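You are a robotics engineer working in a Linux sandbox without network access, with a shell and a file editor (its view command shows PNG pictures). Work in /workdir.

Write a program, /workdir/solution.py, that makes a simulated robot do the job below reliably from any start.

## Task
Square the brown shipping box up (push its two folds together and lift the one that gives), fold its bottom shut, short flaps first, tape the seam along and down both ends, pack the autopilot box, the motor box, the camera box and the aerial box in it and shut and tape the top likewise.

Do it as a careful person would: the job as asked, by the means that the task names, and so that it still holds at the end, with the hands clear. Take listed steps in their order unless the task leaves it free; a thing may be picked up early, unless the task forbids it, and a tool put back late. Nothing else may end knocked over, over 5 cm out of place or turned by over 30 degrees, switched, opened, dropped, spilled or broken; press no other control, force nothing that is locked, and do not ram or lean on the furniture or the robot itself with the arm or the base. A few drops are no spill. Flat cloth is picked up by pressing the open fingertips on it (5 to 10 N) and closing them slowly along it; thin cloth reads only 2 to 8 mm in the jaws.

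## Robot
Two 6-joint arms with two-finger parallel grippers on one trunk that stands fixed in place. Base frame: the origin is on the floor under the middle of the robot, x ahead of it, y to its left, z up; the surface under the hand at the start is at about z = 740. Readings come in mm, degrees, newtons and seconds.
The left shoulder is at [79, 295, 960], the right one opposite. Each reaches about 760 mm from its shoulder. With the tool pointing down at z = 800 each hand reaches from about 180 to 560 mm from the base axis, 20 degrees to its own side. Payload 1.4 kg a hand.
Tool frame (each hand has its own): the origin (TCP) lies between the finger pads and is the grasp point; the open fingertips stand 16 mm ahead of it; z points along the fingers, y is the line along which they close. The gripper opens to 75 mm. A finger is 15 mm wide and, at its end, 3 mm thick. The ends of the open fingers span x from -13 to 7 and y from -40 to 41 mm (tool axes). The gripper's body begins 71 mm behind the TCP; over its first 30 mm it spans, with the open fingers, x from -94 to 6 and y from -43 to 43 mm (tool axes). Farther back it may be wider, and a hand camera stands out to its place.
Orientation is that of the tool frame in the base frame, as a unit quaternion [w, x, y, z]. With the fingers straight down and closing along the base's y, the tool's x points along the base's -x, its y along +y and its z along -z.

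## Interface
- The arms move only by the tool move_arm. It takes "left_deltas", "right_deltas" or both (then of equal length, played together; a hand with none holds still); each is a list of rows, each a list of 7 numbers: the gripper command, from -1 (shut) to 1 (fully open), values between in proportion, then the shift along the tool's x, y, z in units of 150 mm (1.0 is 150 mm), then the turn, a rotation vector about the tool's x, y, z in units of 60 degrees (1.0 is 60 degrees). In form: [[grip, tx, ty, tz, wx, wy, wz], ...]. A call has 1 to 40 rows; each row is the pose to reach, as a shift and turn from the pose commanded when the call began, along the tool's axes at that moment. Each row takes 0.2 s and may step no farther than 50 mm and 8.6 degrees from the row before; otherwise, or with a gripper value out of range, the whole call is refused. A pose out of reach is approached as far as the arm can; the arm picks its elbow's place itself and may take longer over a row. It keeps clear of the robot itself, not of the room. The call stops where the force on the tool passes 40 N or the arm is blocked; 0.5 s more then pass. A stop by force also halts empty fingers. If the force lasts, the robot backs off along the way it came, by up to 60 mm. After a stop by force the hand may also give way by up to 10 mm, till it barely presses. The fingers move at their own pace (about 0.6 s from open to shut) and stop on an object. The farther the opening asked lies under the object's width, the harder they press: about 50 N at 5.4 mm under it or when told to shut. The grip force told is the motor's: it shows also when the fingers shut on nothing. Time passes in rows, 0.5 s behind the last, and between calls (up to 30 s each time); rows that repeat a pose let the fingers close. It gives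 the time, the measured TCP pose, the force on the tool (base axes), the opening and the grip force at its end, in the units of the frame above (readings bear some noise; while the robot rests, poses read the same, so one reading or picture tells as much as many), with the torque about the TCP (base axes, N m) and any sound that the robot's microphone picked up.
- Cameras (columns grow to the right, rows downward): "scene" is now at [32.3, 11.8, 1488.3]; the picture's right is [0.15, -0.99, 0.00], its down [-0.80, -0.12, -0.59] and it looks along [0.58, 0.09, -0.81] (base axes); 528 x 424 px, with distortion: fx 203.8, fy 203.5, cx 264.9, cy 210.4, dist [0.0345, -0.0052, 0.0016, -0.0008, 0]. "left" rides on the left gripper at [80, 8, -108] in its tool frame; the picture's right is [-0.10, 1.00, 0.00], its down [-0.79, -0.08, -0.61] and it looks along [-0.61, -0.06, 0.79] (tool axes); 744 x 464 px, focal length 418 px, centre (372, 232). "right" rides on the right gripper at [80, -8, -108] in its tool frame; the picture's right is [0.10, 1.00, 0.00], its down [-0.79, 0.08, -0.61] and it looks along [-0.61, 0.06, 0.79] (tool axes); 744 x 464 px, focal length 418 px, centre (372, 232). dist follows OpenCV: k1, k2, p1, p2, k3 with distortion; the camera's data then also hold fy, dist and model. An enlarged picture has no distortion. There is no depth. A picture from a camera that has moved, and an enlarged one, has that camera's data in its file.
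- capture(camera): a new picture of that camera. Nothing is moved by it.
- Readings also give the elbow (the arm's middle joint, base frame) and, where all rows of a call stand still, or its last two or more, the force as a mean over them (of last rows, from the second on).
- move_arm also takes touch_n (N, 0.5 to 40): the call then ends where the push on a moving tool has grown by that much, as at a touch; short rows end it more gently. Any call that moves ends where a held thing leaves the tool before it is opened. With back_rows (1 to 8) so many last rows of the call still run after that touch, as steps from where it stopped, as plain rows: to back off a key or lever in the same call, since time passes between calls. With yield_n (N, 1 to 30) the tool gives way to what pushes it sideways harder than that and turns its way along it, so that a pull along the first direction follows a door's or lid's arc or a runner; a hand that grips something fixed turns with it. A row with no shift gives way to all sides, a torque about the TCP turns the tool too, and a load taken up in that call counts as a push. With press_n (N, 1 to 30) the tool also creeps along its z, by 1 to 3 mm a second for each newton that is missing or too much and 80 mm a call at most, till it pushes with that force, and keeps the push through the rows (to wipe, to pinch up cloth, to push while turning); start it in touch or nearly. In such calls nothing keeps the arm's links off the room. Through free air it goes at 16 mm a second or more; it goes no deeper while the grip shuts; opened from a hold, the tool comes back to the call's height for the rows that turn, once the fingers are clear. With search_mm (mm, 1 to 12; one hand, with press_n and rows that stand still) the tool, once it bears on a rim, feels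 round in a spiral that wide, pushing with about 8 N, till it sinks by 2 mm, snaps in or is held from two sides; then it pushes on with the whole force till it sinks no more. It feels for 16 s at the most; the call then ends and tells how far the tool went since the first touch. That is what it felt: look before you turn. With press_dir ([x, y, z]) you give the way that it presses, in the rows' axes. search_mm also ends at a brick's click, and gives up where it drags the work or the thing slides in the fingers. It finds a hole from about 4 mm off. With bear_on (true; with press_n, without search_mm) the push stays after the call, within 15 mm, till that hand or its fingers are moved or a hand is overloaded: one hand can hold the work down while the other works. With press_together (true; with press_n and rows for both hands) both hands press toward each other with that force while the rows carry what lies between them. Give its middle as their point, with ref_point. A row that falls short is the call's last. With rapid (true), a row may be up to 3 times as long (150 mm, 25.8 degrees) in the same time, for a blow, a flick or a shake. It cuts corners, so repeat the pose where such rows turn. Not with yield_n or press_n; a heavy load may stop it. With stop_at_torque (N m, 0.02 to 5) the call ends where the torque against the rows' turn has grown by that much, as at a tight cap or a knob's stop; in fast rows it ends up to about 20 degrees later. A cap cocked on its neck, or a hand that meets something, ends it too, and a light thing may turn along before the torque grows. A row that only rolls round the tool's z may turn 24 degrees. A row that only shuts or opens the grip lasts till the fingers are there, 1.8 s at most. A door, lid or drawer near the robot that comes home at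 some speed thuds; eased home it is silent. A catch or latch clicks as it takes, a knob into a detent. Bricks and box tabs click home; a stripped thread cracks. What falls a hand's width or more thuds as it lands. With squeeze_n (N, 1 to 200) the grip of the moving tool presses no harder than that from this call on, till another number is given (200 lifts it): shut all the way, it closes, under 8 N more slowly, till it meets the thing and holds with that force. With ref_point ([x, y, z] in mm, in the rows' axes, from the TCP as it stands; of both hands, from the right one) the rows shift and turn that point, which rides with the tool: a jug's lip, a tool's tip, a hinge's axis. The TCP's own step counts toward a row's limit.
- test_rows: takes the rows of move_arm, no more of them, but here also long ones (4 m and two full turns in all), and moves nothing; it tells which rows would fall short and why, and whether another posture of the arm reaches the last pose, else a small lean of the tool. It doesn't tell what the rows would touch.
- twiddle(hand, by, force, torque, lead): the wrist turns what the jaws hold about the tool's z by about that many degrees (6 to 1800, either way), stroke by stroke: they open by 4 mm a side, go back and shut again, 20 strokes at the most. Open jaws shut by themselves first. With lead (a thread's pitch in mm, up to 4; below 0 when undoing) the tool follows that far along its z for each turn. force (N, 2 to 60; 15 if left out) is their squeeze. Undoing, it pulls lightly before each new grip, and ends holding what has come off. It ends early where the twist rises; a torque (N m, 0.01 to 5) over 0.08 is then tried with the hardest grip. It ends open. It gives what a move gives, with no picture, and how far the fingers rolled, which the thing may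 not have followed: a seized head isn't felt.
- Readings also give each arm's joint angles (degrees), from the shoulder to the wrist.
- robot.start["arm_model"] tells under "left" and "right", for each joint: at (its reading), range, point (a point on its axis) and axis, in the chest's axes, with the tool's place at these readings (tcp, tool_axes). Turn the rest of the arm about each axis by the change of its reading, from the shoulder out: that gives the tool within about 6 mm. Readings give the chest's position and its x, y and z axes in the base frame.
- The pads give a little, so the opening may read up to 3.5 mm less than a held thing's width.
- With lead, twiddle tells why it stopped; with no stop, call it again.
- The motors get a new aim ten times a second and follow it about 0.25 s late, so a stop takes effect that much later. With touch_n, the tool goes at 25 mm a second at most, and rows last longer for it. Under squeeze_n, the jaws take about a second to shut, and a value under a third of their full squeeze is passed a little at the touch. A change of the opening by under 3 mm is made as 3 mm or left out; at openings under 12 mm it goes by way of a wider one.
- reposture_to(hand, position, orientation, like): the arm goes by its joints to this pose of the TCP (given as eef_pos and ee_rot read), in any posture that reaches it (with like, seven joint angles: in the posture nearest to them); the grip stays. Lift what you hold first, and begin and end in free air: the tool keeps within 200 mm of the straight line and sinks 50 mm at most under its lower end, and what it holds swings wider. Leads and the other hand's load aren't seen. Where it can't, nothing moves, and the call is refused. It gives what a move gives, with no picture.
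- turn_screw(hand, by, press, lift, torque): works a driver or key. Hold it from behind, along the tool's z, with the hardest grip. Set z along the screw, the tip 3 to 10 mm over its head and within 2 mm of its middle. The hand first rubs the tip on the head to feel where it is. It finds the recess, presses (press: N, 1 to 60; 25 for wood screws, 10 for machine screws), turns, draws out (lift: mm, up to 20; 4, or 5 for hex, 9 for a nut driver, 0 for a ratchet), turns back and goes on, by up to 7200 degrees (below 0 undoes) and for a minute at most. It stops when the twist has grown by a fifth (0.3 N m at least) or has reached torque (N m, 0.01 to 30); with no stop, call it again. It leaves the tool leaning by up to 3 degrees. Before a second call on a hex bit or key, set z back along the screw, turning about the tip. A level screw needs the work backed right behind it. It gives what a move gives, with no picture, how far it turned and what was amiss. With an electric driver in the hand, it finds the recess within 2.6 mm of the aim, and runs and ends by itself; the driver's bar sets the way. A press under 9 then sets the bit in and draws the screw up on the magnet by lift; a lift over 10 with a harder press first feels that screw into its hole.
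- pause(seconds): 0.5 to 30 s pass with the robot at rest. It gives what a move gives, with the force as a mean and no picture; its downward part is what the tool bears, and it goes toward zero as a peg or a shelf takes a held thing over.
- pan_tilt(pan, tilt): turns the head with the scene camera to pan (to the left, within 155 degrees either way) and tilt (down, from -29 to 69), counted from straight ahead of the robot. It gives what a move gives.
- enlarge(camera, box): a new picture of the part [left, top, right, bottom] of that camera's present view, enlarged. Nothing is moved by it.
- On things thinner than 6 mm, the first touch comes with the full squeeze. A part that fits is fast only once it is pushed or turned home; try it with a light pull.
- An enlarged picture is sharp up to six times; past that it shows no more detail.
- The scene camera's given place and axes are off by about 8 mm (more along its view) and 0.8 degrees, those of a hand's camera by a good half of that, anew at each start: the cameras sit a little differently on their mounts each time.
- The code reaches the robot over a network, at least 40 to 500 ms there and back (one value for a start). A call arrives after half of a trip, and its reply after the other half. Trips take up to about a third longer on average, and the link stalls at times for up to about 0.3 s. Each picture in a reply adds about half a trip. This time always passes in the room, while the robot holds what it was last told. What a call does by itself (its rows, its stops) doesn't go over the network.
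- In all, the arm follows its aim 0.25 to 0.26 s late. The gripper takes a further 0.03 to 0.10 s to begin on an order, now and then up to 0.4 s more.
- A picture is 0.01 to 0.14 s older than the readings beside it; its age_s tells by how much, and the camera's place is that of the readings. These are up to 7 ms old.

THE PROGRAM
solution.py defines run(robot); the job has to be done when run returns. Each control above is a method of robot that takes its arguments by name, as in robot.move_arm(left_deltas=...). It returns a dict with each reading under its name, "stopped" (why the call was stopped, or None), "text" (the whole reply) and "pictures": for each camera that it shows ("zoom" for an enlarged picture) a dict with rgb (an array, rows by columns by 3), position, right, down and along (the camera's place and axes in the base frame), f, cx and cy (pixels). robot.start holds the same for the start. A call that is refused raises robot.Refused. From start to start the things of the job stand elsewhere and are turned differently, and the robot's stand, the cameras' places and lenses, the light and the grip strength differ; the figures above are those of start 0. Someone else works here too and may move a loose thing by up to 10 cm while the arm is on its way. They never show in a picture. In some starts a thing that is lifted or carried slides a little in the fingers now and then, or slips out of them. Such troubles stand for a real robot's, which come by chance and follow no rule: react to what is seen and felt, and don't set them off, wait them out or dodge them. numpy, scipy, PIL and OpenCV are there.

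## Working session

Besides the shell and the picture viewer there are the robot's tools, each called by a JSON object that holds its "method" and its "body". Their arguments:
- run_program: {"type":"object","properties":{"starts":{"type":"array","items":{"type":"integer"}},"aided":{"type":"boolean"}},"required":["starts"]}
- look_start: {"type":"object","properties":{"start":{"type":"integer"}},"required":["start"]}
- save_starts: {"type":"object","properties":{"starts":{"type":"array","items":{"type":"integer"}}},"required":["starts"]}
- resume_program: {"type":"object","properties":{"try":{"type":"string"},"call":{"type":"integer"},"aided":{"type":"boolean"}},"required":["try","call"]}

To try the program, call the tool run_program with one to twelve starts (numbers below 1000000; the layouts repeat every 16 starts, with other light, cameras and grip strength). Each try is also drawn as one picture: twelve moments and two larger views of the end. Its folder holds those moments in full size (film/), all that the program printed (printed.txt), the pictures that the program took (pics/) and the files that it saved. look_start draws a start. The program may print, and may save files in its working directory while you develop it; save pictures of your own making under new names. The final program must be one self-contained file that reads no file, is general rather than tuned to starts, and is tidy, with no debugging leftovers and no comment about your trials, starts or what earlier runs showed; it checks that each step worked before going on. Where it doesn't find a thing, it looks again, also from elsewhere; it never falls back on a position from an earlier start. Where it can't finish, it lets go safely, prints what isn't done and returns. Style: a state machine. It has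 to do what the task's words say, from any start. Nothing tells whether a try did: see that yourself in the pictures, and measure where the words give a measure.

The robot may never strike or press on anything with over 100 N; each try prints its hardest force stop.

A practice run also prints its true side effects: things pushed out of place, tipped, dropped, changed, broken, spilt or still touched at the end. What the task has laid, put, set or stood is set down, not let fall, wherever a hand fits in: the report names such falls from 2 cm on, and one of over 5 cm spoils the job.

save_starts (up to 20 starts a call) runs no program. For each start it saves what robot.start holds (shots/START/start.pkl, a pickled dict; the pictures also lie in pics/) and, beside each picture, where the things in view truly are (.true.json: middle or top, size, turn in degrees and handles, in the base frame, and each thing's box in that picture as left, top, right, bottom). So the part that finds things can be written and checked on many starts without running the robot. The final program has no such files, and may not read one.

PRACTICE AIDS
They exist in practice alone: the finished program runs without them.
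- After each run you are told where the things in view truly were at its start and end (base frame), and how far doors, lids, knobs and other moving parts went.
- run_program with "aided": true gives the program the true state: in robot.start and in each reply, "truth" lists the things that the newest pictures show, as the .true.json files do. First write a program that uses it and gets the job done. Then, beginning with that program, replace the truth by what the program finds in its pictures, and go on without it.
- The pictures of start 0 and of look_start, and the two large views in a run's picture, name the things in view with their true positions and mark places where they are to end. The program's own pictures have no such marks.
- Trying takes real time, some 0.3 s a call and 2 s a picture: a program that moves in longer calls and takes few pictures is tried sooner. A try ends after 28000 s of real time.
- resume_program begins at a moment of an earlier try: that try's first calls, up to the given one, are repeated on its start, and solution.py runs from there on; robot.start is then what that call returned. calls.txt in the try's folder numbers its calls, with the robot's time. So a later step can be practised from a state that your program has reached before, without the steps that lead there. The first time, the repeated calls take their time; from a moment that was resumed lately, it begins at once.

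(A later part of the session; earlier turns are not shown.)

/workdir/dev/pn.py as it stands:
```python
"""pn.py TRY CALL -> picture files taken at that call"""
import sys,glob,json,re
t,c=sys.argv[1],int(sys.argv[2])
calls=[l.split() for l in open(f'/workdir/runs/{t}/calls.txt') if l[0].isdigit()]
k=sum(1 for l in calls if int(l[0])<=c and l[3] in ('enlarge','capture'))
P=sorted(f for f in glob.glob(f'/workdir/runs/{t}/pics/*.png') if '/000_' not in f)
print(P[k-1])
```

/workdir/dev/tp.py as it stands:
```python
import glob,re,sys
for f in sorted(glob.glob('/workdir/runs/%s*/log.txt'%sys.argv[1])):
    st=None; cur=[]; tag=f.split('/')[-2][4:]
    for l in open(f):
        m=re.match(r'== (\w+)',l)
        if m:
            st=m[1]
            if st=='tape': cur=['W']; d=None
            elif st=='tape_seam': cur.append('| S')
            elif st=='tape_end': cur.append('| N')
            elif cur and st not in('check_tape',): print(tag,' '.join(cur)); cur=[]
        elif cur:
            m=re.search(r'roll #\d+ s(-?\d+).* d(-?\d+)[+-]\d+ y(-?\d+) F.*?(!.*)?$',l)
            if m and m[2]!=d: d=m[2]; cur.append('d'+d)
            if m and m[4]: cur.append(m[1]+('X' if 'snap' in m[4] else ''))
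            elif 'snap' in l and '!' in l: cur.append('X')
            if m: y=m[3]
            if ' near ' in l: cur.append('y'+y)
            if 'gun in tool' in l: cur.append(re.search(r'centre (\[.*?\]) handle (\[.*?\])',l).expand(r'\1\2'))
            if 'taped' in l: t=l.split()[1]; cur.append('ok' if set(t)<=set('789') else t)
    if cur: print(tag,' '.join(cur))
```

{"method": "run_program", "body": {"starts": [32,33,34,37,41,26], "aided": true}}

```text
start 32: the program ran to its end; ended at 909 s after 492 calls; force stops 0; side effects: spares board is still touched; picture: runs/087_start32/film.png
truly, at the start (base frame, mm): brown shipping box middle [480.0, -45.0, 742.0], turned -90.0 degrees; autopilot box middle [521.0, 154.0, 755.0], turned -159.0 degrees; brown shipping box inside top [435.0, -45.0, 818.0], turned -90.0 degrees; motor box middle [712.0, 251.0, 760.0], turned 121.0 degrees; camera box middle [673.0, 111.0, 757.0], turned 44.0 degrees; aerial box middle [602.0, 276.0, 755.0], turned -121.0 degrees; brown shipping box front bottom flap middle [391.0, -45.0, 742.0], turned to 0.0 degrees (shut 90.0, open 0.0); brown shipping box left bottom flap middle [395.0, -10.0, 748.0], turned to 0.0 degrees (shut 90.0, open 0.0); brown shipping box back bottom flap middle [391.0, -195.0, 751.0], turned to 0.0 degrees (shut 90.0, open 0.0); brown shipping box left wall middle [480.0, -10.0, 748.0], turned to 2.0 degrees (shut 90.0, open 0.0); brown shipping box right bottom flap middle [395.0, -230.0, 744.0], turned to -0.0 degrees (shut 90.0, open 0.0); brown shipping box back wall middle [480.0, -195.0, 751.0], turned to 178.0 degrees (shut 90.0, open 0.0); brown shipping box left top flap middle [565.0, -10.0, 748.0], turned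 to 0.0 degrees (shut 90.0, open 0.0); brown shipping box front top flap middle [569.0, -45.0, 742.0], turned to 0.0 degrees (shut 90.0, open 0.0); brown shipping box back top flap middle [569.0, -195.0, 751.0], turned to 0.0 degrees (shut 90.0, open 0.0)
truly, at the end (base frame, mm): brown shipping box middle [473.0, 0.0, 792.0], turned -88.0 degrees; autopilot box middle [399.0, 35.0, 993.0], turned -93.0 degrees; motor box middle [712.0, 251.0, 760.0], turned 121.0 degrees; camera box middle [346.0, 364.0, 757.0], turned -92.0 degrees; aerial box middle [602.0, 276.0, 755.0], turned -121.0 degrees; brown shipping box front top flap middle [473.0, 0.0, 881.0], turned to -1.3 degrees (shut 90.0, open 0.0); brown shipping box back top flap middle [318.0, -9.0, 881.0], turned to -1.4 degrees (shut 90.0, open 0.0); brown shipping box left top flap middle [392.0, 106.0, 877.0], turned to 1.6 degrees (shut 90.0, open 0.0); brown shipping box right top flap middle [400.0, -116.0, 877.0], turned to -0.1 degrees (shut 90.0, open 0.0); brown shipping box back wall middle [319.0, -9.0, 792.0], turned to 91.7 degrees (shut 90.0, open 0.0); brown shipping box left wall middle [392.0, 107.0, 792.0], turned to 88.3 degrees (shut 90.0, open 0.0); brown shipping box right wall middle [399.0, -116.0, 792.0], turned to 88.3 degrees (shut 90.0, open 0.0); brown shipping box left bottom flap middle [394.0, 69.0, 746.0], turned to 89.9 degrees (shut 90.0, open 0.0); brown shipping box front bottom flap middle [434.0, -1.0, 742.0], turned to 90.1 degrees (shut 90.0, open 0.0); brown shipping box right bottom flap middle [397.0, -78.0, 746.0], turned to 89.9 degrees (shut 90.0, open 0.0)
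truly, parts that move: brown shipping box front bottom flap turns from 90 (shut) to 0 (open) degrees: 0 at the start, -0.9 to 90.4 on the way, 90.1 at the end; brown shipping box left bottom flap turns from 90 (shut) to 0 (open) degrees: 0 at the start, -0.2 to 153.6 on the way, 89.9 at the end; brown shipping box back bottom flap turns from 90 (shut) to 0 (open) degrees: 0 at the start, 0 to 90.4 on the way, 90.2 at the end; brown shipping box left wall turns from 90 (shut) to 0 (open) degrees: 2 at the start, 2 to 135 on the way, 88.3 at the end; brown shipping box right bottom flap turns from 90 (shut) to 0 (open) degrees: -0 at the start, -1.1 to 155.2 on the way, 89.9 at the end; brown shipping box back wall turns from 90 (shut) to 0 (open) degrees: 178 at the start, 45 to 178 on the way, 91.7 at the end; brown shipping box left top flap turns from 90 (shut) to 0 (open) degrees: 0 at the start, 0 to 1.6 on the way, 1.6 at the end; brown shipping box front top flap turns from 90 (shut) to 0 (open) degrees: 0 at the start, -6.8 to 9.7 on the way, -1.3 at the end
pack: a move was stopped: it would meet the robot
pack: the left hand is held up
pack: a move was stopped: it would meet the robot
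pack: a move was stopped: it would meet the robot
pack: a move was stopped: it would meet the robot
pack: a move was stopped: it would meet the robot
pack: a move was stopped: it would meet the robot

start 33: the program ran to its end; ended at 268 s after 162 calls; force stops 0; side effects: none; picture: runs/087_start33/film.png
truly, at the start (base frame, mm): brown shipping box middle [378.0, -268.0, 742.0], turned -1.0 degrees; autopilot box middle [307.0, 15.0, 755.0], turned -75.0 degrees; brown shipping box inside top [377.0, -313.0, 818.0], turned -1.0 degrees; motor box middle [243.0, -93.0, 760.0], turned -96.0 degrees; camera box middle [407.0, 35.0, 757.0], turned 126.0 degrees; aerial box middle [556.0, 53.0, 755.0], turned -120.0 degrees; brown shipping box left bottom flap middle [341.0, -353.0, 748.0], turned to 0.0 degrees (shut 90.0, open 0.0); brown shipping box front bottom flap middle [376.0, -357.0, 742.0], turned to 0.0 degrees (shut 90.0, open 0.0); brown shipping box left wall middle [343.0, -268.0, 748.0], turned to 2.0 degrees (shut 90.0, open 0.0); brown shipping box left top flap middle [344.0, -183.0, 748.0], turned to 0.0 degrees (shut 90.0, open 0.0); brown shipping box front top flap middle [379.0, -179.0, 742.0], turned to 0.0 degrees (shut 90.0, open 0.0); brown shipping box back bottom flap middle [526.0, -359.0, 751.0], turned to 0.0 degrees (shut 90.0, open 0.0); brown shipping box back wall middle [528.0, -270.0, 751.0], turned to 178.0 degrees (shut 90.0, open 0.0); brown shipping box back top flap middle [529.0, -182.0, 751.0], turned to 0.0 degrees (shut 90.0, open 0.0); red tape gun middle [420.0, -653.0, 769.0], turned -20.0 degrees
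truly, at the end (base frame, mm): brown shipping box middle [378.0, -268.0, 742.0], turned -1.0 degrees; autopilot box middle [451.0, 259.0, 755.0], turned -90.0 degrees; brown shipping box inside top [377.0, -313.0, 818.0], turned -1.0 degrees; motor box middle [243.0, -93.0, 760.0], turned -96.0 degrees; camera box middle [361.0, 256.0, 757.0], turned 90.0 degrees; aerial box middle [280.0, 260.0, 755.0], turned 89.0 degrees; brown shipping box left top flap middle [344.0, -183.0, 748.0], turned to 0.0 degrees (shut 90.0, open 0.0); brown shipping box front top flap middle [379.0, -179.0, 742.0], turned to 0.0 degrees (shut 90.0, open 0.0); brown shipping box left wall middle [343.0, -268.0, 748.0], turned to 2.0 degrees (shut 90.0, open 0.0); brown shipping box left bottom flap middle [341.0, -353.0, 748.0], turned to 0.0 degrees (shut 90.0, open 0.0); brown shipping box front bottom flap middle [376.0, -357.0, 742.0], turned to 0.0 degrees (shut 90.0, open 0.0); brown shipping box back top flap middle [529.0, -182.0, 751.0], turned to 0.0 degrees (shut 90.0, open 0.0); brown shipping box back wall middle [528.0, -270.0, 751.0], turned to 178.0 degrees (shut 90.0, open 0.0); brown shipping box back bottom flap middle [526.0, -359.0, 751.0], turned to 0.0 degrees (shut 90.0, open 0.0)
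truly, parts that move: brown shipping box left bottom flap turns from 90 (shut) to 0 (open) degrees: 0 at the start, 0 to 0 on the way, 0 at the end; brown shipping box front bottom flap turns from 90 (shut) to 0 (open) degrees: 0 at the start, 0 to 0 on the way, 0 at the end; brown shipping box left wall turns from 90 (shut) to 0 (open) degrees: 2 at the start, 2 to 2 on the way, 2 at the end; brown shipping box left top flap turns from 90 (shut) to 0 (open) degrees: 0 at the start, 0 to 0 on the way, 0 at the end; brown shipping box front top flap turns from 90 (shut) to 0 (open) degrees: 0 at the start, 0 to 0 on the way, 0 at the end; brown shipping box back bottom flap turns from 90 (shut) to 0 (open) degrees: 0 at the start, 0 to 0 on the way, 0 at the end; brown shipping box back wall turns from 90 (shut) to 0 (open) degrees: 178 at the start, 178 to 178 on the way, 178 at the end; brown shipping box back top flap turns from 90 (shut) to 0 (open) degrees: 0 at the start, 0 to 0 on the way, 0 at the end
clear: a move was stopped: it would meet the robot
clear: a move was stopped: it would meet the robot
clear: the motor box is no longer where it was
clear: the motor box is no longer where it was
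clear: the motor box is no longer where it was
clear: the motor box is no longer where it was
clear: the motor box is no longer where it was

start 34: the program ran to its end; ended at 1000 s after 670 calls; force stops 0; side effects: none; picture: runs/087_start34/film.png
truly, at the start (base frame, mm): brown shipping box middle [433.0, -257.0, 742.0], turned -90.0 degrees; autopilot box middle [479.0, 141.0, 755.0], turned -3.0 degrees; brown shipping box inside top [389.0, -258.0, 818.0], turned -90.0 degrees; motor box middle [324.0, 155.0, 760.0], turned 19.0 degrees; camera box middle [385.0, -77.0, 757.0], turned 33.0 degrees; aerial box middle [539.0, 46.0, 755.0], turned -146.0 degrees; brown shipping box front bottom flap middle [345.0, -258.0, 742.0], turned to 0.0 degrees (shut 90.0, open 0.0); brown shipping box left bottom flap middle [348.0, -223.0, 748.0], turned to 0.0 degrees (shut 90.0, open 0.0); brown shipping box back bottom flap middle [346.0, -408.0, 751.0], turned to 0.0 degrees (shut 90.0, open 0.0); brown shipping box left wall middle [433.0, -222.0, 748.0], turned to 2.0 degrees (shut 90.0, open 0.0); brown shipping box back wall middle [435.0, -407.0, 751.0], turned to 178.0 degrees (shut 90.0, open 0.0); brown shipping box left top flap middle [518.0, -221.0, 748.0], turned to 0.0 degrees (shut 90.0, open 0.0); brown shipping box front top flap middle [522.0, -257.0, 742.0], turned to 0.0 degrees (shut 90.0, open 0.0); brown shipping box back top flap middle [523.0, -406.0, 751.0], turned to 0.0 degrees (shut 90.0, open 0.0); red tape gun middle [458.0, -627.0, 769.0], turned 10.0 degrees; leaflet middle [741.0, -241.0, 873.0], turned -94.0 degrees
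truly, at the end (base frame, mm): brown shipping box middle [589.0, -241.0, 866.0], turned 21.0 degrees; autopilot box middle [371.0, 263.0, 755.0], turned -91.0 degrees; brown shipping box inside top [562.0, -169.0, 911.0], turned 21.0 degrees; motor box middle [280.0, 262.0, 760.0], turned -91.0 degrees; camera box middle [543.0, 270.0, 757.0], turned -91.0 degrees; aerial box middle [460.0, 256.0, 755.0], turned 89.0 degrees; brown shipping box left wall middle [460.0, -208.0, 866.0], turned to 87.7 degrees (shut 90.0, open 0.0); brown shipping box left bottom flap middle [496.0, -196.0, 913.0], turned to 90.5 degrees (shut 90.0, open 0.0); red tape gun middle [510.0, -425.0, 769.0], turned 53.0 degrees; brown shipping box left top flap middle [461.0, -207.0, 782.0], turned to 1.3 degrees (shut 90.0, open 0.0); brown shipping box front bottom flap middle [575.0, -206.0, 917.0], turned to 90.2 degrees (shut 90.0, open 0.0); brown shipping box back bottom flap middle [554.0, -131.0, 917.0], turned to 90.3 degrees (shut 90.0, open 0.0); brown shipping box front top flap middle [588.0, -239.0, 778.0], turned to 3.8 degrees (shut 90.0, open 0.0); brown shipping box back wall middle [540.0, -95.0, 866.0], turned to 92.3 degrees (shut 90.0, open 0.0); brown shipping box right bottom flap middle [633.0, -141.0, 913.0], turned to 91.0 degrees (shut 90.0, open 0.0)
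truly, parts that move: brown shipping box front bottom flap turns from 90 (shut) to 0 (open) degrees: 0 at the start, -1.9 to 90.4 on the way, 90.2 at the end; brown shipping box left bottom flap turns from 90 (shut) to 0 (open) degrees: 0 at the start, -1.1 to 154.7 on the way, 90.5 at the end; brown shipping box back bottom flap turns from 90 (shut) to 0 (open) degrees: 0 at the start, 0 to 90.4 on the way, 90.3 at the end; brown shipping box left wall turns from 90 (shut) to 0 (open) degrees: 2 at the start, 2 to 135 on the way, 87.7 at the end; brown shipping box back wall turns from 90 (shut) to 0 (open) degrees: 178 at the start, 45 to 178 on the way, 92.3 at the end; brown shipping box left top flap turns from 90 (shut) to 0 (open) degrees: 0 at the start, 0 to 1.3 on the way, 1.3 at the end; brown shipping box front top flap turns from 90 (shut) to 0 (open) degrees: 0 at the start, 0 to 10.3 on the way, 3.8 at the end; brown shipping box back top flap turns from 90 (shut) to 0 (open) degrees: 0 at the start, -1.7 to 2 on the way, -0.5 at the end
tape_end: a move was stopped: it would meet the robot
tape_end: the roller does not find the box
tape_end: the roller does not find the box
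hold: the left hand is held up
hold: the left hand finds no way to [ 499. -190. 1021.]
hold: the left hand finds no way to [ 499. -190. 1021.]
hold: the left hand finds no way to [ 499. -190. 1021.]

start 37: the program ran to its end; ended at 880 s after 556 calls; force stops 0; side effects: spares board is still touched; picture: runs/087_start37/film.png
truly, at the start (base frame, mm): autopilot box middle [351.0, 182.0, 755.0], turned -93.0 degrees; brown shipping box inside top [321.0, -170.0, 818.0], turned -78.0 degrees; motor box middle [647.0, 125.0, 760.0], turned 15.0 degrees; camera box middle [528.0, 95.0, 757.0], turned -65.0 degrees; aerial box middle [477.0, 302.0, 755.0], turned -38.0 degrees; brown shipping box left wall middle [357.0, -126.0, 748.0], turned to 2.0 degrees (shut 90.0, open 0.0); brown shipping box left bottom flap middle [274.0, -144.0, 748.0], turned to 0.0 degrees (shut 90.0, open 0.0); brown shipping box front bottom flap middle [278.0, -179.0, 742.0], turned to 0.0 degrees (shut 90.0, open 0.0); brown shipping box left top flap middle [441.0, -109.0, 748.0], turned to 0.0 degrees (shut 90.0, open 0.0); brown shipping box front top flap middle [452.0, -142.0, 742.0], turned to 0.0 degrees (shut 90.0, open 0.0); brown shipping box back wall middle [396.0, -307.0, 751.0], turned to 178.0 degrees (shut 90.0, open 0.0); brown shipping box back bottom flap middle [309.0, -326.0, 751.0], turned to 0.0 degrees (shut 90.0, open 0.0); brown shipping box back top flap middle [483.0, -289.0, 751.0], turned to 0.0 degrees (shut 90.0, open 0.0); red tape gun middle [447.0, -536.0, 769.0], turned -1.0 degrees; leaflet middle [767.0, -231.0, 873.0], turned -103.0 degrees
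truly, at the end (base frame, mm): brown shipping box middle [476.0, 25.0, 792.0], turned -88.0 degrees; autopilot box middle [407.0, 61.0, 939.0], turned 91.0 degrees; motor box middle [647.0, 125.0, 760.0], turned 15.0 degrees; camera box middle [276.0, 364.0, 757.0], turned -90.0 degrees; aerial box middle [477.0, 302.0, 755.0], turned -38.0 degrees; brown shipping box front top flap middle [477.0, 25.0, 881.0], turned to -1.3 degrees (shut 90.0, open 0.0); brown shipping box back top flap middle [321.0, 16.0, 881.0], turned to -1.4 degrees (shut 90.0, open 0.0); brown shipping box left top flap middle [396.0, 132.0, 877.0], turned to -0.1 degrees (shut 90.0, open 0.0); brown shipping box right top flap middle [403.0, -91.0, 877.0], turned to -0.1 degrees (shut 90.0, open 0.0); brown shipping box back wall middle [322.0, 16.0, 792.0], turned to 92.0 degrees (shut 90.0, open 0.0); brown shipping box left wall middle [396.0, 132.0, 792.0], turned to 88.0 degrees (shut 90.0, open 0.0); brown shipping box right wall middle [402.0, -91.0, 792.0], turned to 88.0 degrees (shut 90.0, open 0.0); brown shipping box front bottom flap middle [438.0, 24.0, 742.0], turned to 90.1 degrees (shut 90.0, open 0.0); brown shipping box left bottom flap middle [398.0, 94.0, 746.0], turned to 89.9 degrees (shut 90.0, open 0.0); brown shipping box right bottom flap middle [400.0, -53.0, 746.0], turned to 89.9 degrees (shut 90.0, open 0.0); red tape gun middle [476.0, -425.0, 769.0], turned 55.0 degrees
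truly, parts that move: brown shipping box left wall turns from 90 (shut) to 0 (open) degrees: 2 at the start, 2 to 135 on the way, 88 at the end; brown shipping box left bottom flap turns from 90 (shut) to 0 (open) degrees: 0 at the start, -0.9 to 152.6 on the way, 89.9 at the end; brown shipping box front bottom flap turns from 90 (shut) to 0 (open) degrees: 0 at the start, -1.2 to 90.3 on the way, 90.1 at the end; brown shipping box left top flap turns from 90 (shut) to 0 (open) degrees: 0 at the start, -0.1 to 0.9 on the way, -0.1 at the end; brown shipping box front top flap turns from 90 (shut) to 0 (open) degrees: 0 at the start, -8.1 to 3.2 on the way, -1.3 at the end; brown shipping box back wall turns from 90 (shut) to 0 (open) degrees: 178 at the start, 45 to 178 on the way, 92 at the end; brown shipping box back bottom flap turns from 90 (shut) to 0 (open) degrees: 0 at the start, -0.6 to 90.3 on the way, 90.2 at the end; brown shipping box back top flap turns from 90 (shut) to 0 (open) degrees: 0 at the start, -10.1 to 0.8 on the way, -1.4 at the end
pack: a move was stopped: it would meet the robot
pack: the left hand is held up
pack: a move was stopped: it would meet the robot
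pack: a move was stopped: it would meet the robot
pack: a move was stopped: it would meet the robot
pack: a move was stopped: it would meet the robot
pack: a move was stopped: it would meet the robot

start 41: the program ran to its end; ended at 1094 s after 578 calls; force stops 0; side effects: spares motor is still touched; picture: runs/087_start41/film.png
truly, at the start (base frame, mm): brown shipping box middle [439.0, -217.0, 742.0], turned -60.0 degrees; autopilot box middle [618.0, 56.0, 755.0], turned 27.0 degrees; brown shipping box inside top [400.0, -239.0, 818.0], turned -60.0 degrees; motor box middle [471.0, -26.0, 760.0], turned -90.0 degrees; camera box middle [331.0, 7.0, 757.0], turned -120.0 degrees; aerial box middle [367.0, 169.0, 755.0], turned 8.0 degrees; brown shipping box left bottom flap middle [348.0, -229.0, 748.0], turned to 0.0 degrees (shut 90.0, open 0.0); brown shipping box front bottom flap middle [362.0, -261.0, 742.0], turned to 0.0 degrees (shut 90.0, open 0.0); brown shipping box left wall middle [422.0, -187.0, 748.0], turned to 2.0 degrees (shut 90.0, open 0.0); brown shipping box back bottom flap middle [437.0, -391.0, 751.0], turned to 0.0 degrees (shut 90.0, open 0.0); brown shipping box back wall middle [514.0, -347.0, 751.0], turned to 178.0 degrees (shut 90.0, open 0.0); brown shipping box left top flap middle [495.0, -144.0, 748.0], turned to 0.0 degrees (shut 90.0, open 0.0); brown shipping box front top flap middle [516.0, -173.0, 742.0], turned to 0.0 degrees (shut 90.0, open 0.0); brown shipping box back top flap middle [591.0, -303.0, 751.0], turned to 0.0 degrees (shut 90.0, open 0.0); leaflet middle [759.0, -245.0, 873.0], turned -84.0 degrees
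truly, at the end (base frame, mm): brown shipping box middle [467.0, 24.0, 792.0], turned -88.0 degrees; autopilot box middle [418.0, 70.0, 762.0], turned 93.0 degrees; motor box middle [379.0, 28.0, 958.0], turned 94.0 degrees; camera box middle [468.0, 298.0, 757.0], turned 86.0 degrees; aerial box middle [297.0, 250.0, 755.0], turned -92.0 degrees; brown shipping box back top flap middle [313.0, 14.0, 881.0], turned to -1.1 degrees (shut 90.0, open 0.0); brown shipping box front top flap middle [468.0, 24.0, 881.0], turned to -1.2 degrees (shut 90.0, open 0.0); brown shipping box right top flap middle [393.0, -93.0, 877.0], turned to -0.9 degrees (shut 90.0, open 0.0); brown shipping box left top flap middle [387.0, 132.0, 877.0], turned to -1.3 degrees (shut 90.0, open 0.0); brown shipping box back wall middle [313.0, 14.0, 792.0], turned to 92.5 degrees (shut 90.0, open 0.0); brown shipping box right wall middle [393.0, -93.0, 792.0], turned to 87.5 degrees (shut 90.0, open 0.0); brown shipping box left wall middle [387.0, 131.0, 792.0], turned to 87.5 degrees (shut 90.0, open 0.0); brown shipping box front bottom flap middle [429.0, 23.0, 742.0], turned to 90.0 degrees (shut 90.0, open 0.0); brown shipping box right bottom flap middle [391.0, -55.0, 745.0], turned to 89.7 degrees (shut 90.0, open 0.0); brown shipping box left bottom flap middle [390.0, 93.0, 745.0], turned to 89.7 degrees (shut 90.0, open 0.0)
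truly, parts that move: brown shipping box left bottom flap turns from 90 (shut) to 0 (open) degrees: 0 at the start, -0.8 to 151.9 on the way, 89.7 at the end; brown shipping box front bottom flap turns from 90 (shut) to 0 (open) degrees: 0 at the start, -0.1 to 90.3 on the way, 90 at the end; brown shipping box left wall turns from 90 (shut) to 0 (open) degrees: 2 at the start, 2 to 135 on the way, 87.5 at the end; brown shipping box back bottom flap turns from 90 (shut) to 0 (open) degrees: 0 at the start, -0.6 to 90.4 on the way, 90 at the end; brown shipping box back wall turns from 90 (shut) to 0 (open) degrees: 178 at the start, 45 to 178 on the way, 92.5 at the end; brown shipping box left top flap turns from 90 (shut) to 0 (open) degrees: 0 at the start, -1.3 to 1.7 on the way, -1.3 at the end; brown shipping box front top flap turns from 90 (shut) to 0 (open) degrees: 0 at the start, -8.8 to 17.4 on the way, -1.2 at the end; brown shipping box back top flap turns from 90 (shut) to 0 (open) degrees: 0 at the start, -10.7 to 1.8 on the way, -1.1 at the end
pack: a move was stopped: it would meet the robot
pack: a move was stopped: it would meet the robot
pack: the autopilot box is no longer where it was
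pack: a move was stopped: it would meet the robot
pack: a move was stopped: it would meet the robot
pack: a move was stopped: it would meet the robot
pack: a move was stopped: it would meet the robot

start 26: the program ran to its end; ended at 894 s after 563 calls; force stops 0; side effects: spares board is still touched; picture: runs/087_start26/film.png
truly, at the start (base frame, mm): autopilot box middle [303.0, 138.0, 755.0], turned -158.0 degrees; brown shipping box inside top [340.0, -159.0, 818.0], turned -5.0 degrees; motor box middle [379.0, 233.0, 760.0], turned -9.0 degrees; camera box middle [422.0, 124.0, 757.0], turned -176.0 degrees; aerial box middle [539.0, 126.0, 755.0], turned 7.0 degrees; brown shipping box left wall middle [309.0, -111.0, 748.0], turned to 2.0 degrees (shut 90.0, open 0.0); brown shipping box left bottom flap middle [301.0, -196.0, 748.0], turned to 0.0 degrees (shut 90.0, open 0.0); brown shipping box front bottom flap middle [336.0, -203.0, 742.0], turned to 0.0 degrees (shut 90.0, open 0.0); brown shipping box left top flap middle [317.0, -26.0, 748.0], turned to 0.0 degrees (shut 90.0, open 0.0); brown shipping box front top flap middle [352.0, -26.0, 742.0], turned to 0.0 degrees (shut 90.0, open 0.0); brown shipping box back wall middle [493.0, -128.0, 751.0], turned to 178.0 degrees (shut 90.0, open 0.0); brown shipping box back bottom flap middle [485.0, -217.0, 751.0], turned to 0.0 degrees (shut 90.0, open 0.0); brown shipping box back top flap middle [502.0, -40.0, 751.0], turned to 0.0 degrees (shut 90.0, open 0.0); brown shipping box right top flap middle [536.0, -47.0, 744.0], turned to -0.0 degrees (shut 90.0, open 0.0); red tape gun middle [414.0, -470.0, 769.0], turned -10.0 degrees
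truly, at the end (base frame, mm): brown shipping box middle [466.0, 14.0, 792.0], turned -88.0 degrees; autopilot box middle [392.0, 53.0, 981.0], turned -91.0 degrees; motor box middle [379.0, 233.0, 760.0], turned -9.0 degrees; camera box middle [373.0, 334.0, 757.0], turned 94.0 degrees; aerial box middle [279.0, 360.0, 755.0], turned -90.0 degrees; brown shipping box front top flap middle [467.0, 14.0, 881.0], turned to -1.3 degrees (shut 90.0, open 0.0); brown shipping box back top flap middle [312.0, 3.0, 881.0], turned to -1.4 degrees (shut 90.0, open 0.0); brown shipping box left top flap middle [385.0, 119.0, 877.0], turned to 1.5 degrees (shut 90.0, open 0.0); brown shipping box right top flap middle [393.0, -103.0, 877.0], turned to -0.1 degrees (shut 90.0, open 0.0); brown shipping box back wall middle [312.0, 3.0, 792.0], turned to 92.5 degrees (shut 90.0, open 0.0); brown shipping box left wall middle [385.0, 120.0, 792.0], turned to 87.5 degrees (shut 90.0, open 0.0); brown shipping box right wall middle [393.0, -103.0, 792.0], turned to 87.5 degrees (shut 90.0, open 0.0); brown shipping box left bottom flap middle [388.0, 82.0, 746.0], turned to 89.8 degrees (shut 90.0, open 0.0); brown shipping box front bottom flap middle [428.0, 13.0, 742.0], turned to 90.1 degrees (shut 90.0, open 0.0); brown shipping box right bottom flap middle [390.0, -65.0, 746.0], turned to 89.8 degrees (shut 90.0, open 0.0); leaflet middle [801.0, -119.0, 873.0], turned -90.0 degrees
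truly, parts that move: brown shipping box left wall turns from 90 (shut) to 0 (open) degrees: 2 at the start, 2 to 135 on the way, 87.5 at the end; brown shipping box left bottom flap turns from 90 (shut) to 0 (open) degrees: 0 at the start, -1.6 to 153.1 on the way, 89.8 at the end; brown shipping box front bottom flap turns from 90 (shut) to 0 (open) degrees: 0 at the start, -0.1 to 90.3 on the way, 90.1 at the end; brown shipping box left top flap turns from 90 (shut) to 0 (open) degrees: 0 at the start, 0 to 2.5 on the way, 1.5 at the end; brown shipping box front top flap turns from 90 (shut) to 0 (open) degrees: 0 at the start, -7.9 to 9 on the way, -1.3 at the end; brown shipping box back wall turns from 90 (shut) to 0 (open) degrees: 178 at the start, 45 to 178 on the way, 92.5 at the end; brown shipping box back bottom flap turns from 90 (shut) to 0 (open) degrees: 0 at the start, -1 to 90.3 on the way, 90.1 at the end; brown shipping box back top flap turns from 90 (shut) to 0 (open) degrees: 0 at the start, -10.4 to 1.7 on the way, -1.4 at the end
pack: a move was stopped: it would meet the robot
pack: a move was stopped: it would meet the robot
pack: a move was stopped: it would meet the robot
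pack: a move was stopped: it would meet the robot
pack: a move was stopped: it would meet the robot
pack: a move was stopped: it would meet the robot
pack: a move was stopped: it would meet the robot
```

```bash
cd /workdir; python3 dev/tp.py 087; grep -n "TEXT\|^!!\|^==" runs/087_start34/log.txt | sed -n '/tape_end/,$p' | cut -c1-250 | head -24; sed -n '/== clear #8[0-9]/,$p' runs/087_start33/log.txt | grep -v "see #\|relax\|draw_back\|let_go" | cut -c1-200 | head -24
```

```text
start26 W d-5 d3 8 d14 13 38 | S -2 15 33 53 74 92 106 128 146 163 184 200 | N -2 6 y-1 [49 10 -5][-45 -10 -8] X ok
start32 W d-5 d3 2 d14 13 35 | S 0 12 31 52 66 89 106 130 143 160 182 198 | N 0 6 23 y0 [48 12 -2][-45 -8 -7] X ok
start34 W d-5 d3 d11 3 d22 | S -4 13 33 54 70 91 105 125 148 163 181 200 | N
start34 W d-5 d3 3 d14 33 | S -1 16 35 51 70 88 106 126 142 165 181 200 | N -3
start34 W d-5 d3 d11 d-13 d19 d-21 d27 d-29 3 d-40 d-32 d-24 d-48 d-16 d-56 d-8 d-64 d0 33 d11 | S -3 17 31 53 68 86 107 119 139 162 176 198 | N -1
start37 W d-5 d3 d11 6 d22 32 | S -1 13 36 54 74 89 106 128 146 165 190 205 | N -1 7 23 y-4 [51 12 1][-43 -8 -4] X ok
start41 W d-5 d3 d11 5 d22 33 | S -2 20 39 55 74 91 110 131 148 163 185 200 | N -2 6 25 y-2 [46 9 1][-48 -6 -4] X ok
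269:== tape_end #340 t522
272: TEXT #346 left hand out of reach, approached as far as the arm can: row 1 (row 1: the arm would meet the other arm; short by 16.0 mm and 3.0 degrees)
274:!! Trouble a move was stopped: it would meet the robot [('tape_end', 1777), ('do', 400)]
275:== let_go #346 t532
284:== ready_gun #357 t559
287:== swivel #359 t562
288:== hold #359 t562
297:== tape #375 t578
319:== tape_seam #408 t631
337:== tape_end #458 t678
346:!! Trouble the roller does not find the box [('tape_end', 1778), ('land', 1708), ('lateness', 1679)]
347:== let_go #469 t694
356:== ready_gun #479 t720
359:== swivel #481 t723
360:== hold #481 t723
369:== tape #497 t740
405:== tape_seam #568 t872
423:== tape_end #616 t918
433:!! Trouble the roller does not find the box [('tape_end', 1778), ('land', 1708), ('lateness', 1679)]
434:== let_go #631 t936
443:== ready_gun #640 t962
446:== swivel #642 t964
447:== hold #642 t964
452:!! Trouble the left hand is held up [('hold', 1573), ('approach', 976), ('travel', 881), ('travel', 414), ('do', 403)]
== clear #81 t124
 .withdraw:889 #82 t129 L[177 480 972] e[0 0 0] r0 F[2 1 1] w75 
 .pick:1147 #87 t137 L[240 -95 806] e[0 0 2] r1 F[-1 4 0] w75 
 hand #89 motor [0.78] vs scene (-1 -9 -7) err(-3 -10 -7)
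 TEXT #90 left hand out of reach, approached as far as the arm can: row 1 (row 1: the arm would meet the robot's body; short by 15.0 mm and 4.0 degrees)
 .pick:1151 #90 t139 L[239 -96 804] e[0 0 0] r0 F[-1 2 1] w75 STOP it would meet the robot
!! Trouble a move was stopped: it would meet the robot [('clear', 1183), ('<genexpr>', 1183), ('shift', 1112), ('pick', 1151), ('do', 400)]
== clear #93 t143
 .withdraw:889 #94 t149 L[175 480 972] e[-2 0 0] r0 F[1 2 -1] w75 
 .pick:1147 #99 t157 L[238 -106 810] e[-2 -3 4] r0 F[-2 2 2] w75 
 hand #101 motor [0.77] vs scene (3 -1 -1) err(0 -3 -1)
 TEXT #102 left hand out of reach, approached as far as the arm can: row 3 (row 3: the arm would meet the robot's body; short by 12.0 mm and 0.0 degrees)
 .pick:1151 #102 t160 L[239 -100 777] e[0 0 0] r0 F[-1 1 3] w75 STOP it would meet the robot
!! Trouble a move was stopped: it would meet the robot [('clear', 1183), ('<genexpr>', 1183), ('shift', 1112), ('pick', 1151), ('do', 400)]
 TEXT #103 left hand out of reach, approached as far as the arm can: row 1 (row 1: the arm would meet the robot's body; short by 5.0 mm and 1.0 degrees)
 TEXT #104 left hand out of reach, approached as far as the arm can: row 1 (row 1: the arm would meet the robot's body; short by 5.0 mm and 0.0 degrees)
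 TEXT #105 left hand out of reach, approached as far as the arm can: row 1 (row 1: the arm would meet the robot's body; short by 6.0 mm and 0.0 degrees)
== clear #106 t164
 .withdraw:889 #107 t170 L[182 484 979] e[5 4 7] r2 F[1 0 1] w75 
 .pick:1147 #113 t179 L[236 -106 810] e[-3 1 0] r0 F[-3 2 2] w75 
 hand #115 motor [0.81] vs scene (-4 10 42) err(-6 9 42)
!! Moved the motor box is no longer where it was [('clear', 1183), ('<genexpr>', 1183), ('shift', 1112), ('pick', 1149), ('confirm2', 2067), ('sight', 986)]
== clear #117 t184
 .withdraw:889 #118 t189 L[176 480 973] e[-1 0 1] r0 F[0 0 -2] w75 
```

```bash
cd /workdir && sed -n '235,283p;337,346p' runs/087_start34/log.txt | cut -c1-170; python3 dev/pn.py 087_start34 357;  python3 dev/pn.py 087_start33 115
```

```text
 .land:1703 #263 t437 R[497 -142 960] e[6 2 7] r2 F[4 -1 -1] w22 
 roll #266 s1 e [-1 2 5] d-5+0 y0 F [1 2 2] tape
 roll #267 s3 e [-3 -3 -1] d-5+0 y-5 F [-2 -2 -1] tape
 roll #268 s3 e [-3 -4 0] d-5+0 y-4 F [-1 -2 3] tape
 .tape:1748 #270 t445 R[580 -143 947] e[2 0 -2] r0 F[-7 1 -8] w22 
 .land:1703 #271 t446 R[574 -141 868] e[0 -1 -5] r1 F[5 0 -2] w22 
 roll #273 s4 e [4 2 4] d-5+0 y0 F [5 1 -3] tape
 roll #274 s5 e [-3 0 5] d-5+0 y-4 F [1 -3 -6] tape
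 roll #275 s5 e [-4 1 5] d-5+0 y-1 F [12 1 -2] tape
 roll #276 s3 e [-1 2 3] d-5+0 y3 F [8 -1 -3] tape
 roll #278 s4 e [0 3 4] d3+0 y4 F [9 -1 -4] seek
 roll #280 s3 e [1 2 2] d11+0 y4 F [7 0 -5] !rip seek
 roll #282 s4 e [-1 3 3] d22+0 y4 F [12 4 -2] seek
 roll #284 s11 e [0 1 0] d220 y4 F [10 0 -7] !rip 
 roll #289 s32 e [0 -1 -4] d220 y7 F [9 0 -7] !rip 
 .tape:1754 #290 t474 R[584 -108 963] e[4 1 11] r2 F[3 0 -2] w22 
== tape_seam #290 t474
 .land:1703 #291 t475 R[554 -89 950] e[-2 2 -2] r1 F[7 1 0] w22 
 roll #294 s-4 e [3 1 4] d22+0 y0 F [1 2 -1] !rip tape_seam
 roll #295 s-1 e [0 -3 -1] d22+0 y-4 F [-1 -2 -3] tape_seam
 roll #296 s0 e [-1 -5 -2] d22+0 y-4 F [-1 -1 2] tape_seam
 roll #302 s13 e [16 -4 1] d22+3 y-2 F [-1 -2 3] !rip 
 roll #306 s33 e [16 -4 0] d22+4 y-3 F [3 3 5] !rip 
 roll #310 s54 e [15 -4 0] d22+3 y-3 F [3 3 5] !rip 
 roll #313 s70 e [14 -3 0] d22+4 y-2 F [3 3 5] !rip 
 .tape_seam:1762 #314 t498 L[402 172 994] e[-3 1 -2] r1 F[1 0 -1] w0 
 .withdraw:889 #315 t501 L[311 412 1000] e[0 0 3] r0 F[-1 -2 -2] w0 
 roll #319 s91 e [13 -2 1] d22+2 y-3 F [2 1 4] !rip 
 roll #321 s105 e [10 -4 0] d22+2 y-3 F [2 3 5] !rip 
 roll #325 s125 e [9 -7 0] d22+5 y-4 F [1 0 3] !rip 
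 roll #329 s148 e [6 -9 0] d22+6 y-5 F [1 2 4] !rip 
 roll #333 s163 e [11 -9 0] d22+9 y-4 F [2 -1 3] !rip 
 roll #336 s181 e [8 -9 0] d22+9 y-4 F [-1 0 7] !rip 
 roll #340 s200 e [10 -10 0] d22+9 y-3 F [0 -1 5] !rip 
== tape_end #340 t522
 .tape_end:1772 #341 t524 R[357 64 911] e[1 3 5] r0 F[-1 2 -3] w22 
 .tape_end:1774 #342 t528 L[465 9 951] e[4 5 2] r1 F[-7 3 -2] w0 
 TEXT #346 left hand out of reach, approached as far as the arm can: row 1 (row 1: the arm would meet the other arm; short by 16.0 mm and 3.0 degrees)
 .tape_end:1777 #346 t532 L[460 2 921] e[0 0 0] r0 F[2 1 9] w0 STOP it would meet the robot
!! Trouble a move was stopped: it would meet the robot [('tape_end', 1777), ('do', 400)]
== let_go #346 t532
 .relax:1872 #347 t533 L[458 1 925] e[-2 -1 4] r4 F[-3 2 -1] w0 R[254 161 1044] e[-2 1 2] r1 F[0 -1 -4] w22 
 .draw_back:1880 #349 t535 L[471 43 950] e[-1 0 1] r0 F[-7 0 -1] w0 
 .draw_back:1880 #350 t536 R[254 160 1078] e[-2 0 6] r2 F[1 0 -8] w22 
 .withdraw:889 #351 t540 L[310 413 996] e[0 1 0] r0 F[2 1 1] w0 
 .leave_gun:1610 #353 t551 R[461 -477 799] e[1 -1 5] r1 F[-5 4 -3] w22 !snap 
 .leave_gun:1612 #355 t553 R[469 -477 764] e[9 0 11] r3 F[0 -1 -1] w22 
 .leave_gun:1615 #356 t556 R[452 -488 817] e[0 1 -5] r0 F[2 -1 -1] w60 
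 .withdraw:889 #357 t559 R[303 -416 1000] e[-2 0 1] r0 F[1 0 0] w60 
== tape_end #458 t678
 .tape_end:1772 #459 t680 R[351 53 909] e[-1 0 4] r1 F[1 1 -2] w22 
 .tape_end:1774 #460 t684 L[458 3 950] e[-4 0 1] r0 F[-7 2 -2] w0 
 .tape_end:1777 #464 t688 L[463 -1 921] e[1 -4 2] r1 F[1 0 12] w0 
 .land:1703 #465 t690 L[463 0 921] e[1 -3 2] r1 F[2 -1 12] w0 R[355 38 906] e[1 -2 0] r1 F[0 4 -4] w22 
 roll #466 s-3 e [-4 2 3] d14+0 y0 F [-7 2 -4] !rip tape_end
 roll #467 s-4 e [1 1 4] d14+0 y-4 F [-7 1 -4] tape_end
 roll #468 s-11 e [25 -16 11] d14+0 y-2 F [-5 -2 -4] tape_end
 roll #469 s-8 e [26 -14 8] d14+0 y23 F [-6 0 -4] tape_end
!! Trouble the roller does not find the box [('tape_end', 1778), ('land', 1708), ('lateness', 1679)]
/workdir/runs/087_start34/pics/296_zoom.png
/workdir/runs/087_start33/pics/139_left.png
```

```bash
cd /workdir && for r in runs/087_start{26,32,37,41} runs/086_start{36,38,43}; do echo $r; awk '/== tape_end/{p=1;n=0} /== check_tape|== let_go/{p=0} p&&/roll #|\.land/{n++; if(n==1||n==3||n==4||n==6)print}' $r/log.txt | cut -c1-110 | sed 's/ tape_end//; s/ .land:[0-9]* #[0-9]* t[0-9]*//' | tr '\n' ';' | cut -c1-520; echo; done; sed -n '423,433p' runs/087_start34/log.txt | cut -c1-130; grep "see #" runs/087_start34/log.txt | grep shipping | tail -9 | cut -c1-90
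```

```text
runs/087_start26
 L[455 -3 917] e[0 -2 -1] r1 F[-3 0 11] w0 R[347 29 909] e[1 -1 3] r1 F[-1 2 -4] w22 ; roll #344 s-2 e [1 -1 2] d14+0 y-4 F [-2 -2 -5]; roll #345 s-3 e [2 -2 3] d14+0 y-3 F [-8 0 -4]; roll #351 s24 e [0 2 6] d140 y0 F [-11 3 -4] !rip ;

runs/087_start32
 L[464 1 922] e[1 -2 3] r1 F[-2 -1 12] w0 R[354 35 909] e[0 -1 3] r0 F[-1 2 -5] w22 ; roll #325 s0 e [0 -1 0] d14+0 y-3 F [-3 -1 -4] !rip; roll #326 s-1 e [2 -2 1] d14+0 y-3 F [-7 -1 -5]; roll #331 s23 e [0 0 2] d14+0 y0 F [-10 1 -6] !rip ;

runs/087_start37
 L[460 -3 921] e[1 -2 3] r1 F[-1 2 13] w0 R[357 41 906] e[1 -2 1] r1 F[0 5 -4] w22 ; roll #336 s-1 e [1 -2 1] d22+0 y-7 F [-2 -2 -4]; roll #337 s-1 e [2 -3 1] d22+0 y-6 F [-8 -1 -5]; roll #342 s23 e [2 0 2] d22+0 y-4 F [-8 1 -5] !rip ;

runs/087_start41
 L[458 1 920] e[3 -2 1] r1 F[1 -1 11] w0 R[353 39 906] e[1 -5 0] r1 F[-1 4 -5] w22 ; roll #355 s-4 e [0 2 4] d22+0 y-5 F [-2 -2 -5]; roll #356 s-4 e [2 0 4] d22+0 y-5 F [-8 0 -5]; roll #363 s25 e [1 4 10] d22-3 y-2 F [-10 3 -4] !rip ;

runs/086_start36
 L[457 1 921] e[0 -2 3] r1 F[-3 0 10] w0 R[357 44 906] e[1 -4 1] r1 F[0 2 -7] w22 ; roll #324 s-1 e [1 0 1] d14+0 y-5 F [-3 -1 -5]; roll #325 s-2 e [2 0 2] d14+0 y-5 F [-7 -1 -4]; roll #331 s23 e [0 4 7] d14-2 y-3 F [-11 4 -3] !rip ; L[455 -66 847] e[-2 -1 1] r0 F[-2 1 12] w0 R[362 -21 832] e[2 -9 -1] r2 F[0 3 -7] w22 ; roll #645 s0 e [0 0 0] d22+0 y-11 F [-4 -1 -2]; roll #646 s-1 e [2 -1 1] d22+0 y-11 F [-8 0 -2]; roll #652 s26 e [0 2 4] d22-1 y-9 F [-10 3 -6] !rip ;

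runs/086_start38
 L[435 -6 920] e[-1 -1 1] r1 F[1 0 14] w0 R[340 35 904] e[2 -6 -2] r1 F[-1 3 -4] w22 ; roll #371 s-4 e [0 0 4] d22+0 y-4 F [-4 0 -4]; roll #372 s-5 e [2 -1 5] d22+0 y-4 F [-6 -2 -5]; roll #379 s25 e [0 3 10] d22-1 y-1 F [-11 2 -4] !rip ; L[438 -62 846] e[-2 0 0] r1 F[1 1 12] w0 R[344 -20 831] e[2 -7 -2] r2 F[-1 4 -5] w22 ; roll #690 s0 e [0 0 0] d22+0 y-7 F [-3 0 -6]; roll #691 s1 e [2 -1 -1] d22+0 y-7 F [-6 0 -3]; roll #697 s28 e [0 0 2] d220 y-5 F [-10 2 -5] !rip ;

runs/086_start43
 L[458 -6 918] e[0 -4 0] r1 F[3 0 12] w0 R[355 36 901] e[-1 -5 -4] r1 F[-1 3 -5] w22 ; roll #375 s-4 e [0 2 4] d14+0 y-4 F [-5 0 -6]; roll #376 s-4 e [3 0 4] d14+0 y-4 F [-8 2 -5]; roll #380 s-3 e [3 -3 4] d30+0 y-1 F [-9 1 -4] seek; L[449 -70 845] e[-3 0 -1] r1 F[-1 1 13] w0 R[356 -28 831] e[1 -8 -2] r2 F[0 4 -5] w22 ; roll #773 s-1 e [0 3 1] d22+0 y-9 F [-3 0 -4]; roll #774 s-1 e [2 0 1] d22+0 y-9 F [-7 -1 -3]; roll #778 s4 e [1 -5 -3] d38+0 y-7 F [-10 0 -5] seek;

== tape_end #616 t918
 .tape_end:1772 #619 t922 R[378 -2 907] e[-2 1 2] r1 F[0 -2 -4] w22 
 .tape_end:1774 #620 t925 L[505 -24 950] e[3 -1 2] r1 F[-8 3 -2] w0 
 .tape_end:1777 #624 t929 L[498 -27 920] e[-4 -3 2] r2 F[-2 0 11] w0 
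 .land:1703 #625 t931 L[498 -27 920] e[-4 -3 2] r2 F[-1 0 12] w0 R[386 -10 910] e[-2 3 5] r1 F[0 3 -4] w22 
 roll #627 s-1 e [-1 0 1] d11+0 y0 F [-4 2 -5] !rip tape_end
 roll #628 s-1 e [2 -1 1] d11+0 y-1 F [-6 2 -3] tape_end
 roll #629 s-9 e [19 -13 9] d11+0 y1 F [-7 2 -4] tape_end
 roll #630 s-8 e [19 -12 8] d11+0 y20 F [-7 1 -4] tape_end
 roll #631 s-5 e [22 -17 5] d11+0 y38 F [-6 -1 -5] tape_end
!! Trouble the roller does not find the box [('tape_end', 1778), ('land', 1708), ('lateness', 1679)]
 see #375 shipping ok [0.91] (462 -46 -38) [177 90 90 90] err(0 -1 -1) back_b=90 front_b=9
 see #483 shipping ok [0.93, 0.93] (514 -72 -26) [177 90 90 90] err(3 1 -2) front_b=90 fro
 see #486 shipping NO [0.93] (514 -72 -26) [177 90 90 90] err(3 1 -2) back_b=90 front_b=90
 see #497 shipping ok [0.91] (512 -71 -26) [177 90 90 90] err(1 1 -2) back_b=90 front_b=90
 see #644 shipping ok [0.61, 0.84] (563 -166 20) [177 90 90 90] err(1 3 -1) back_b=90 fron
 see #651 shipping ok [0.85] (561 -166 21) [177 90 90 90] err(-1 3 0) back_b=90 front_b=90
 see #657 shipping ok [0.84] (561 -166 21) [177 90 90 90] err(-1 3 0) back_b=90 front_b=90
 see #663 shipping ok [0.85] (561 -166 21) [177 90 90 90] err(-1 3 0) back_b=90 front_b=90
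 see #669 shipping ok [0.85] (561 -166 21) [177 90 90 90] err(-1 3 0) back_b=90 front_b=90
```

```bash
cd /workdir && sed -n '347,348p;434,436p' runs/087_start34/log.txt | cut -c1-150; ls runs/087_start34/film | head -20 | tr '\n' ' '
```

```text
== let_go #469 t694
 .relax:1872 #470 t695 L[451 -1 925] e[-2 -3 4] r1 F[1 0 1] w0 R[303 96 1041] e[-1 1 6] r1 F[-1 2 -5] w22 
== let_go #631 t936
 .relax:1872 #632 t938 L[486 -27 925] e[-1 -2 5] r1 F[4 -2 3] w0 R[327 29 1045] e[-2 2 4] r1 F[0 2 -5] w22 
 .draw_back:1880 #633 t939 L[493 17 967] e[2 1 3] r1 F[-2 1 0] w0 
00_0s.png 01_37s.png 02_76s.png 03_118s.png 04_165s.png 05_229s.png 06_360s.png 07_501s.png 08_651s.png 09_763s.png 10_891s.png 11_1000s.png 
```

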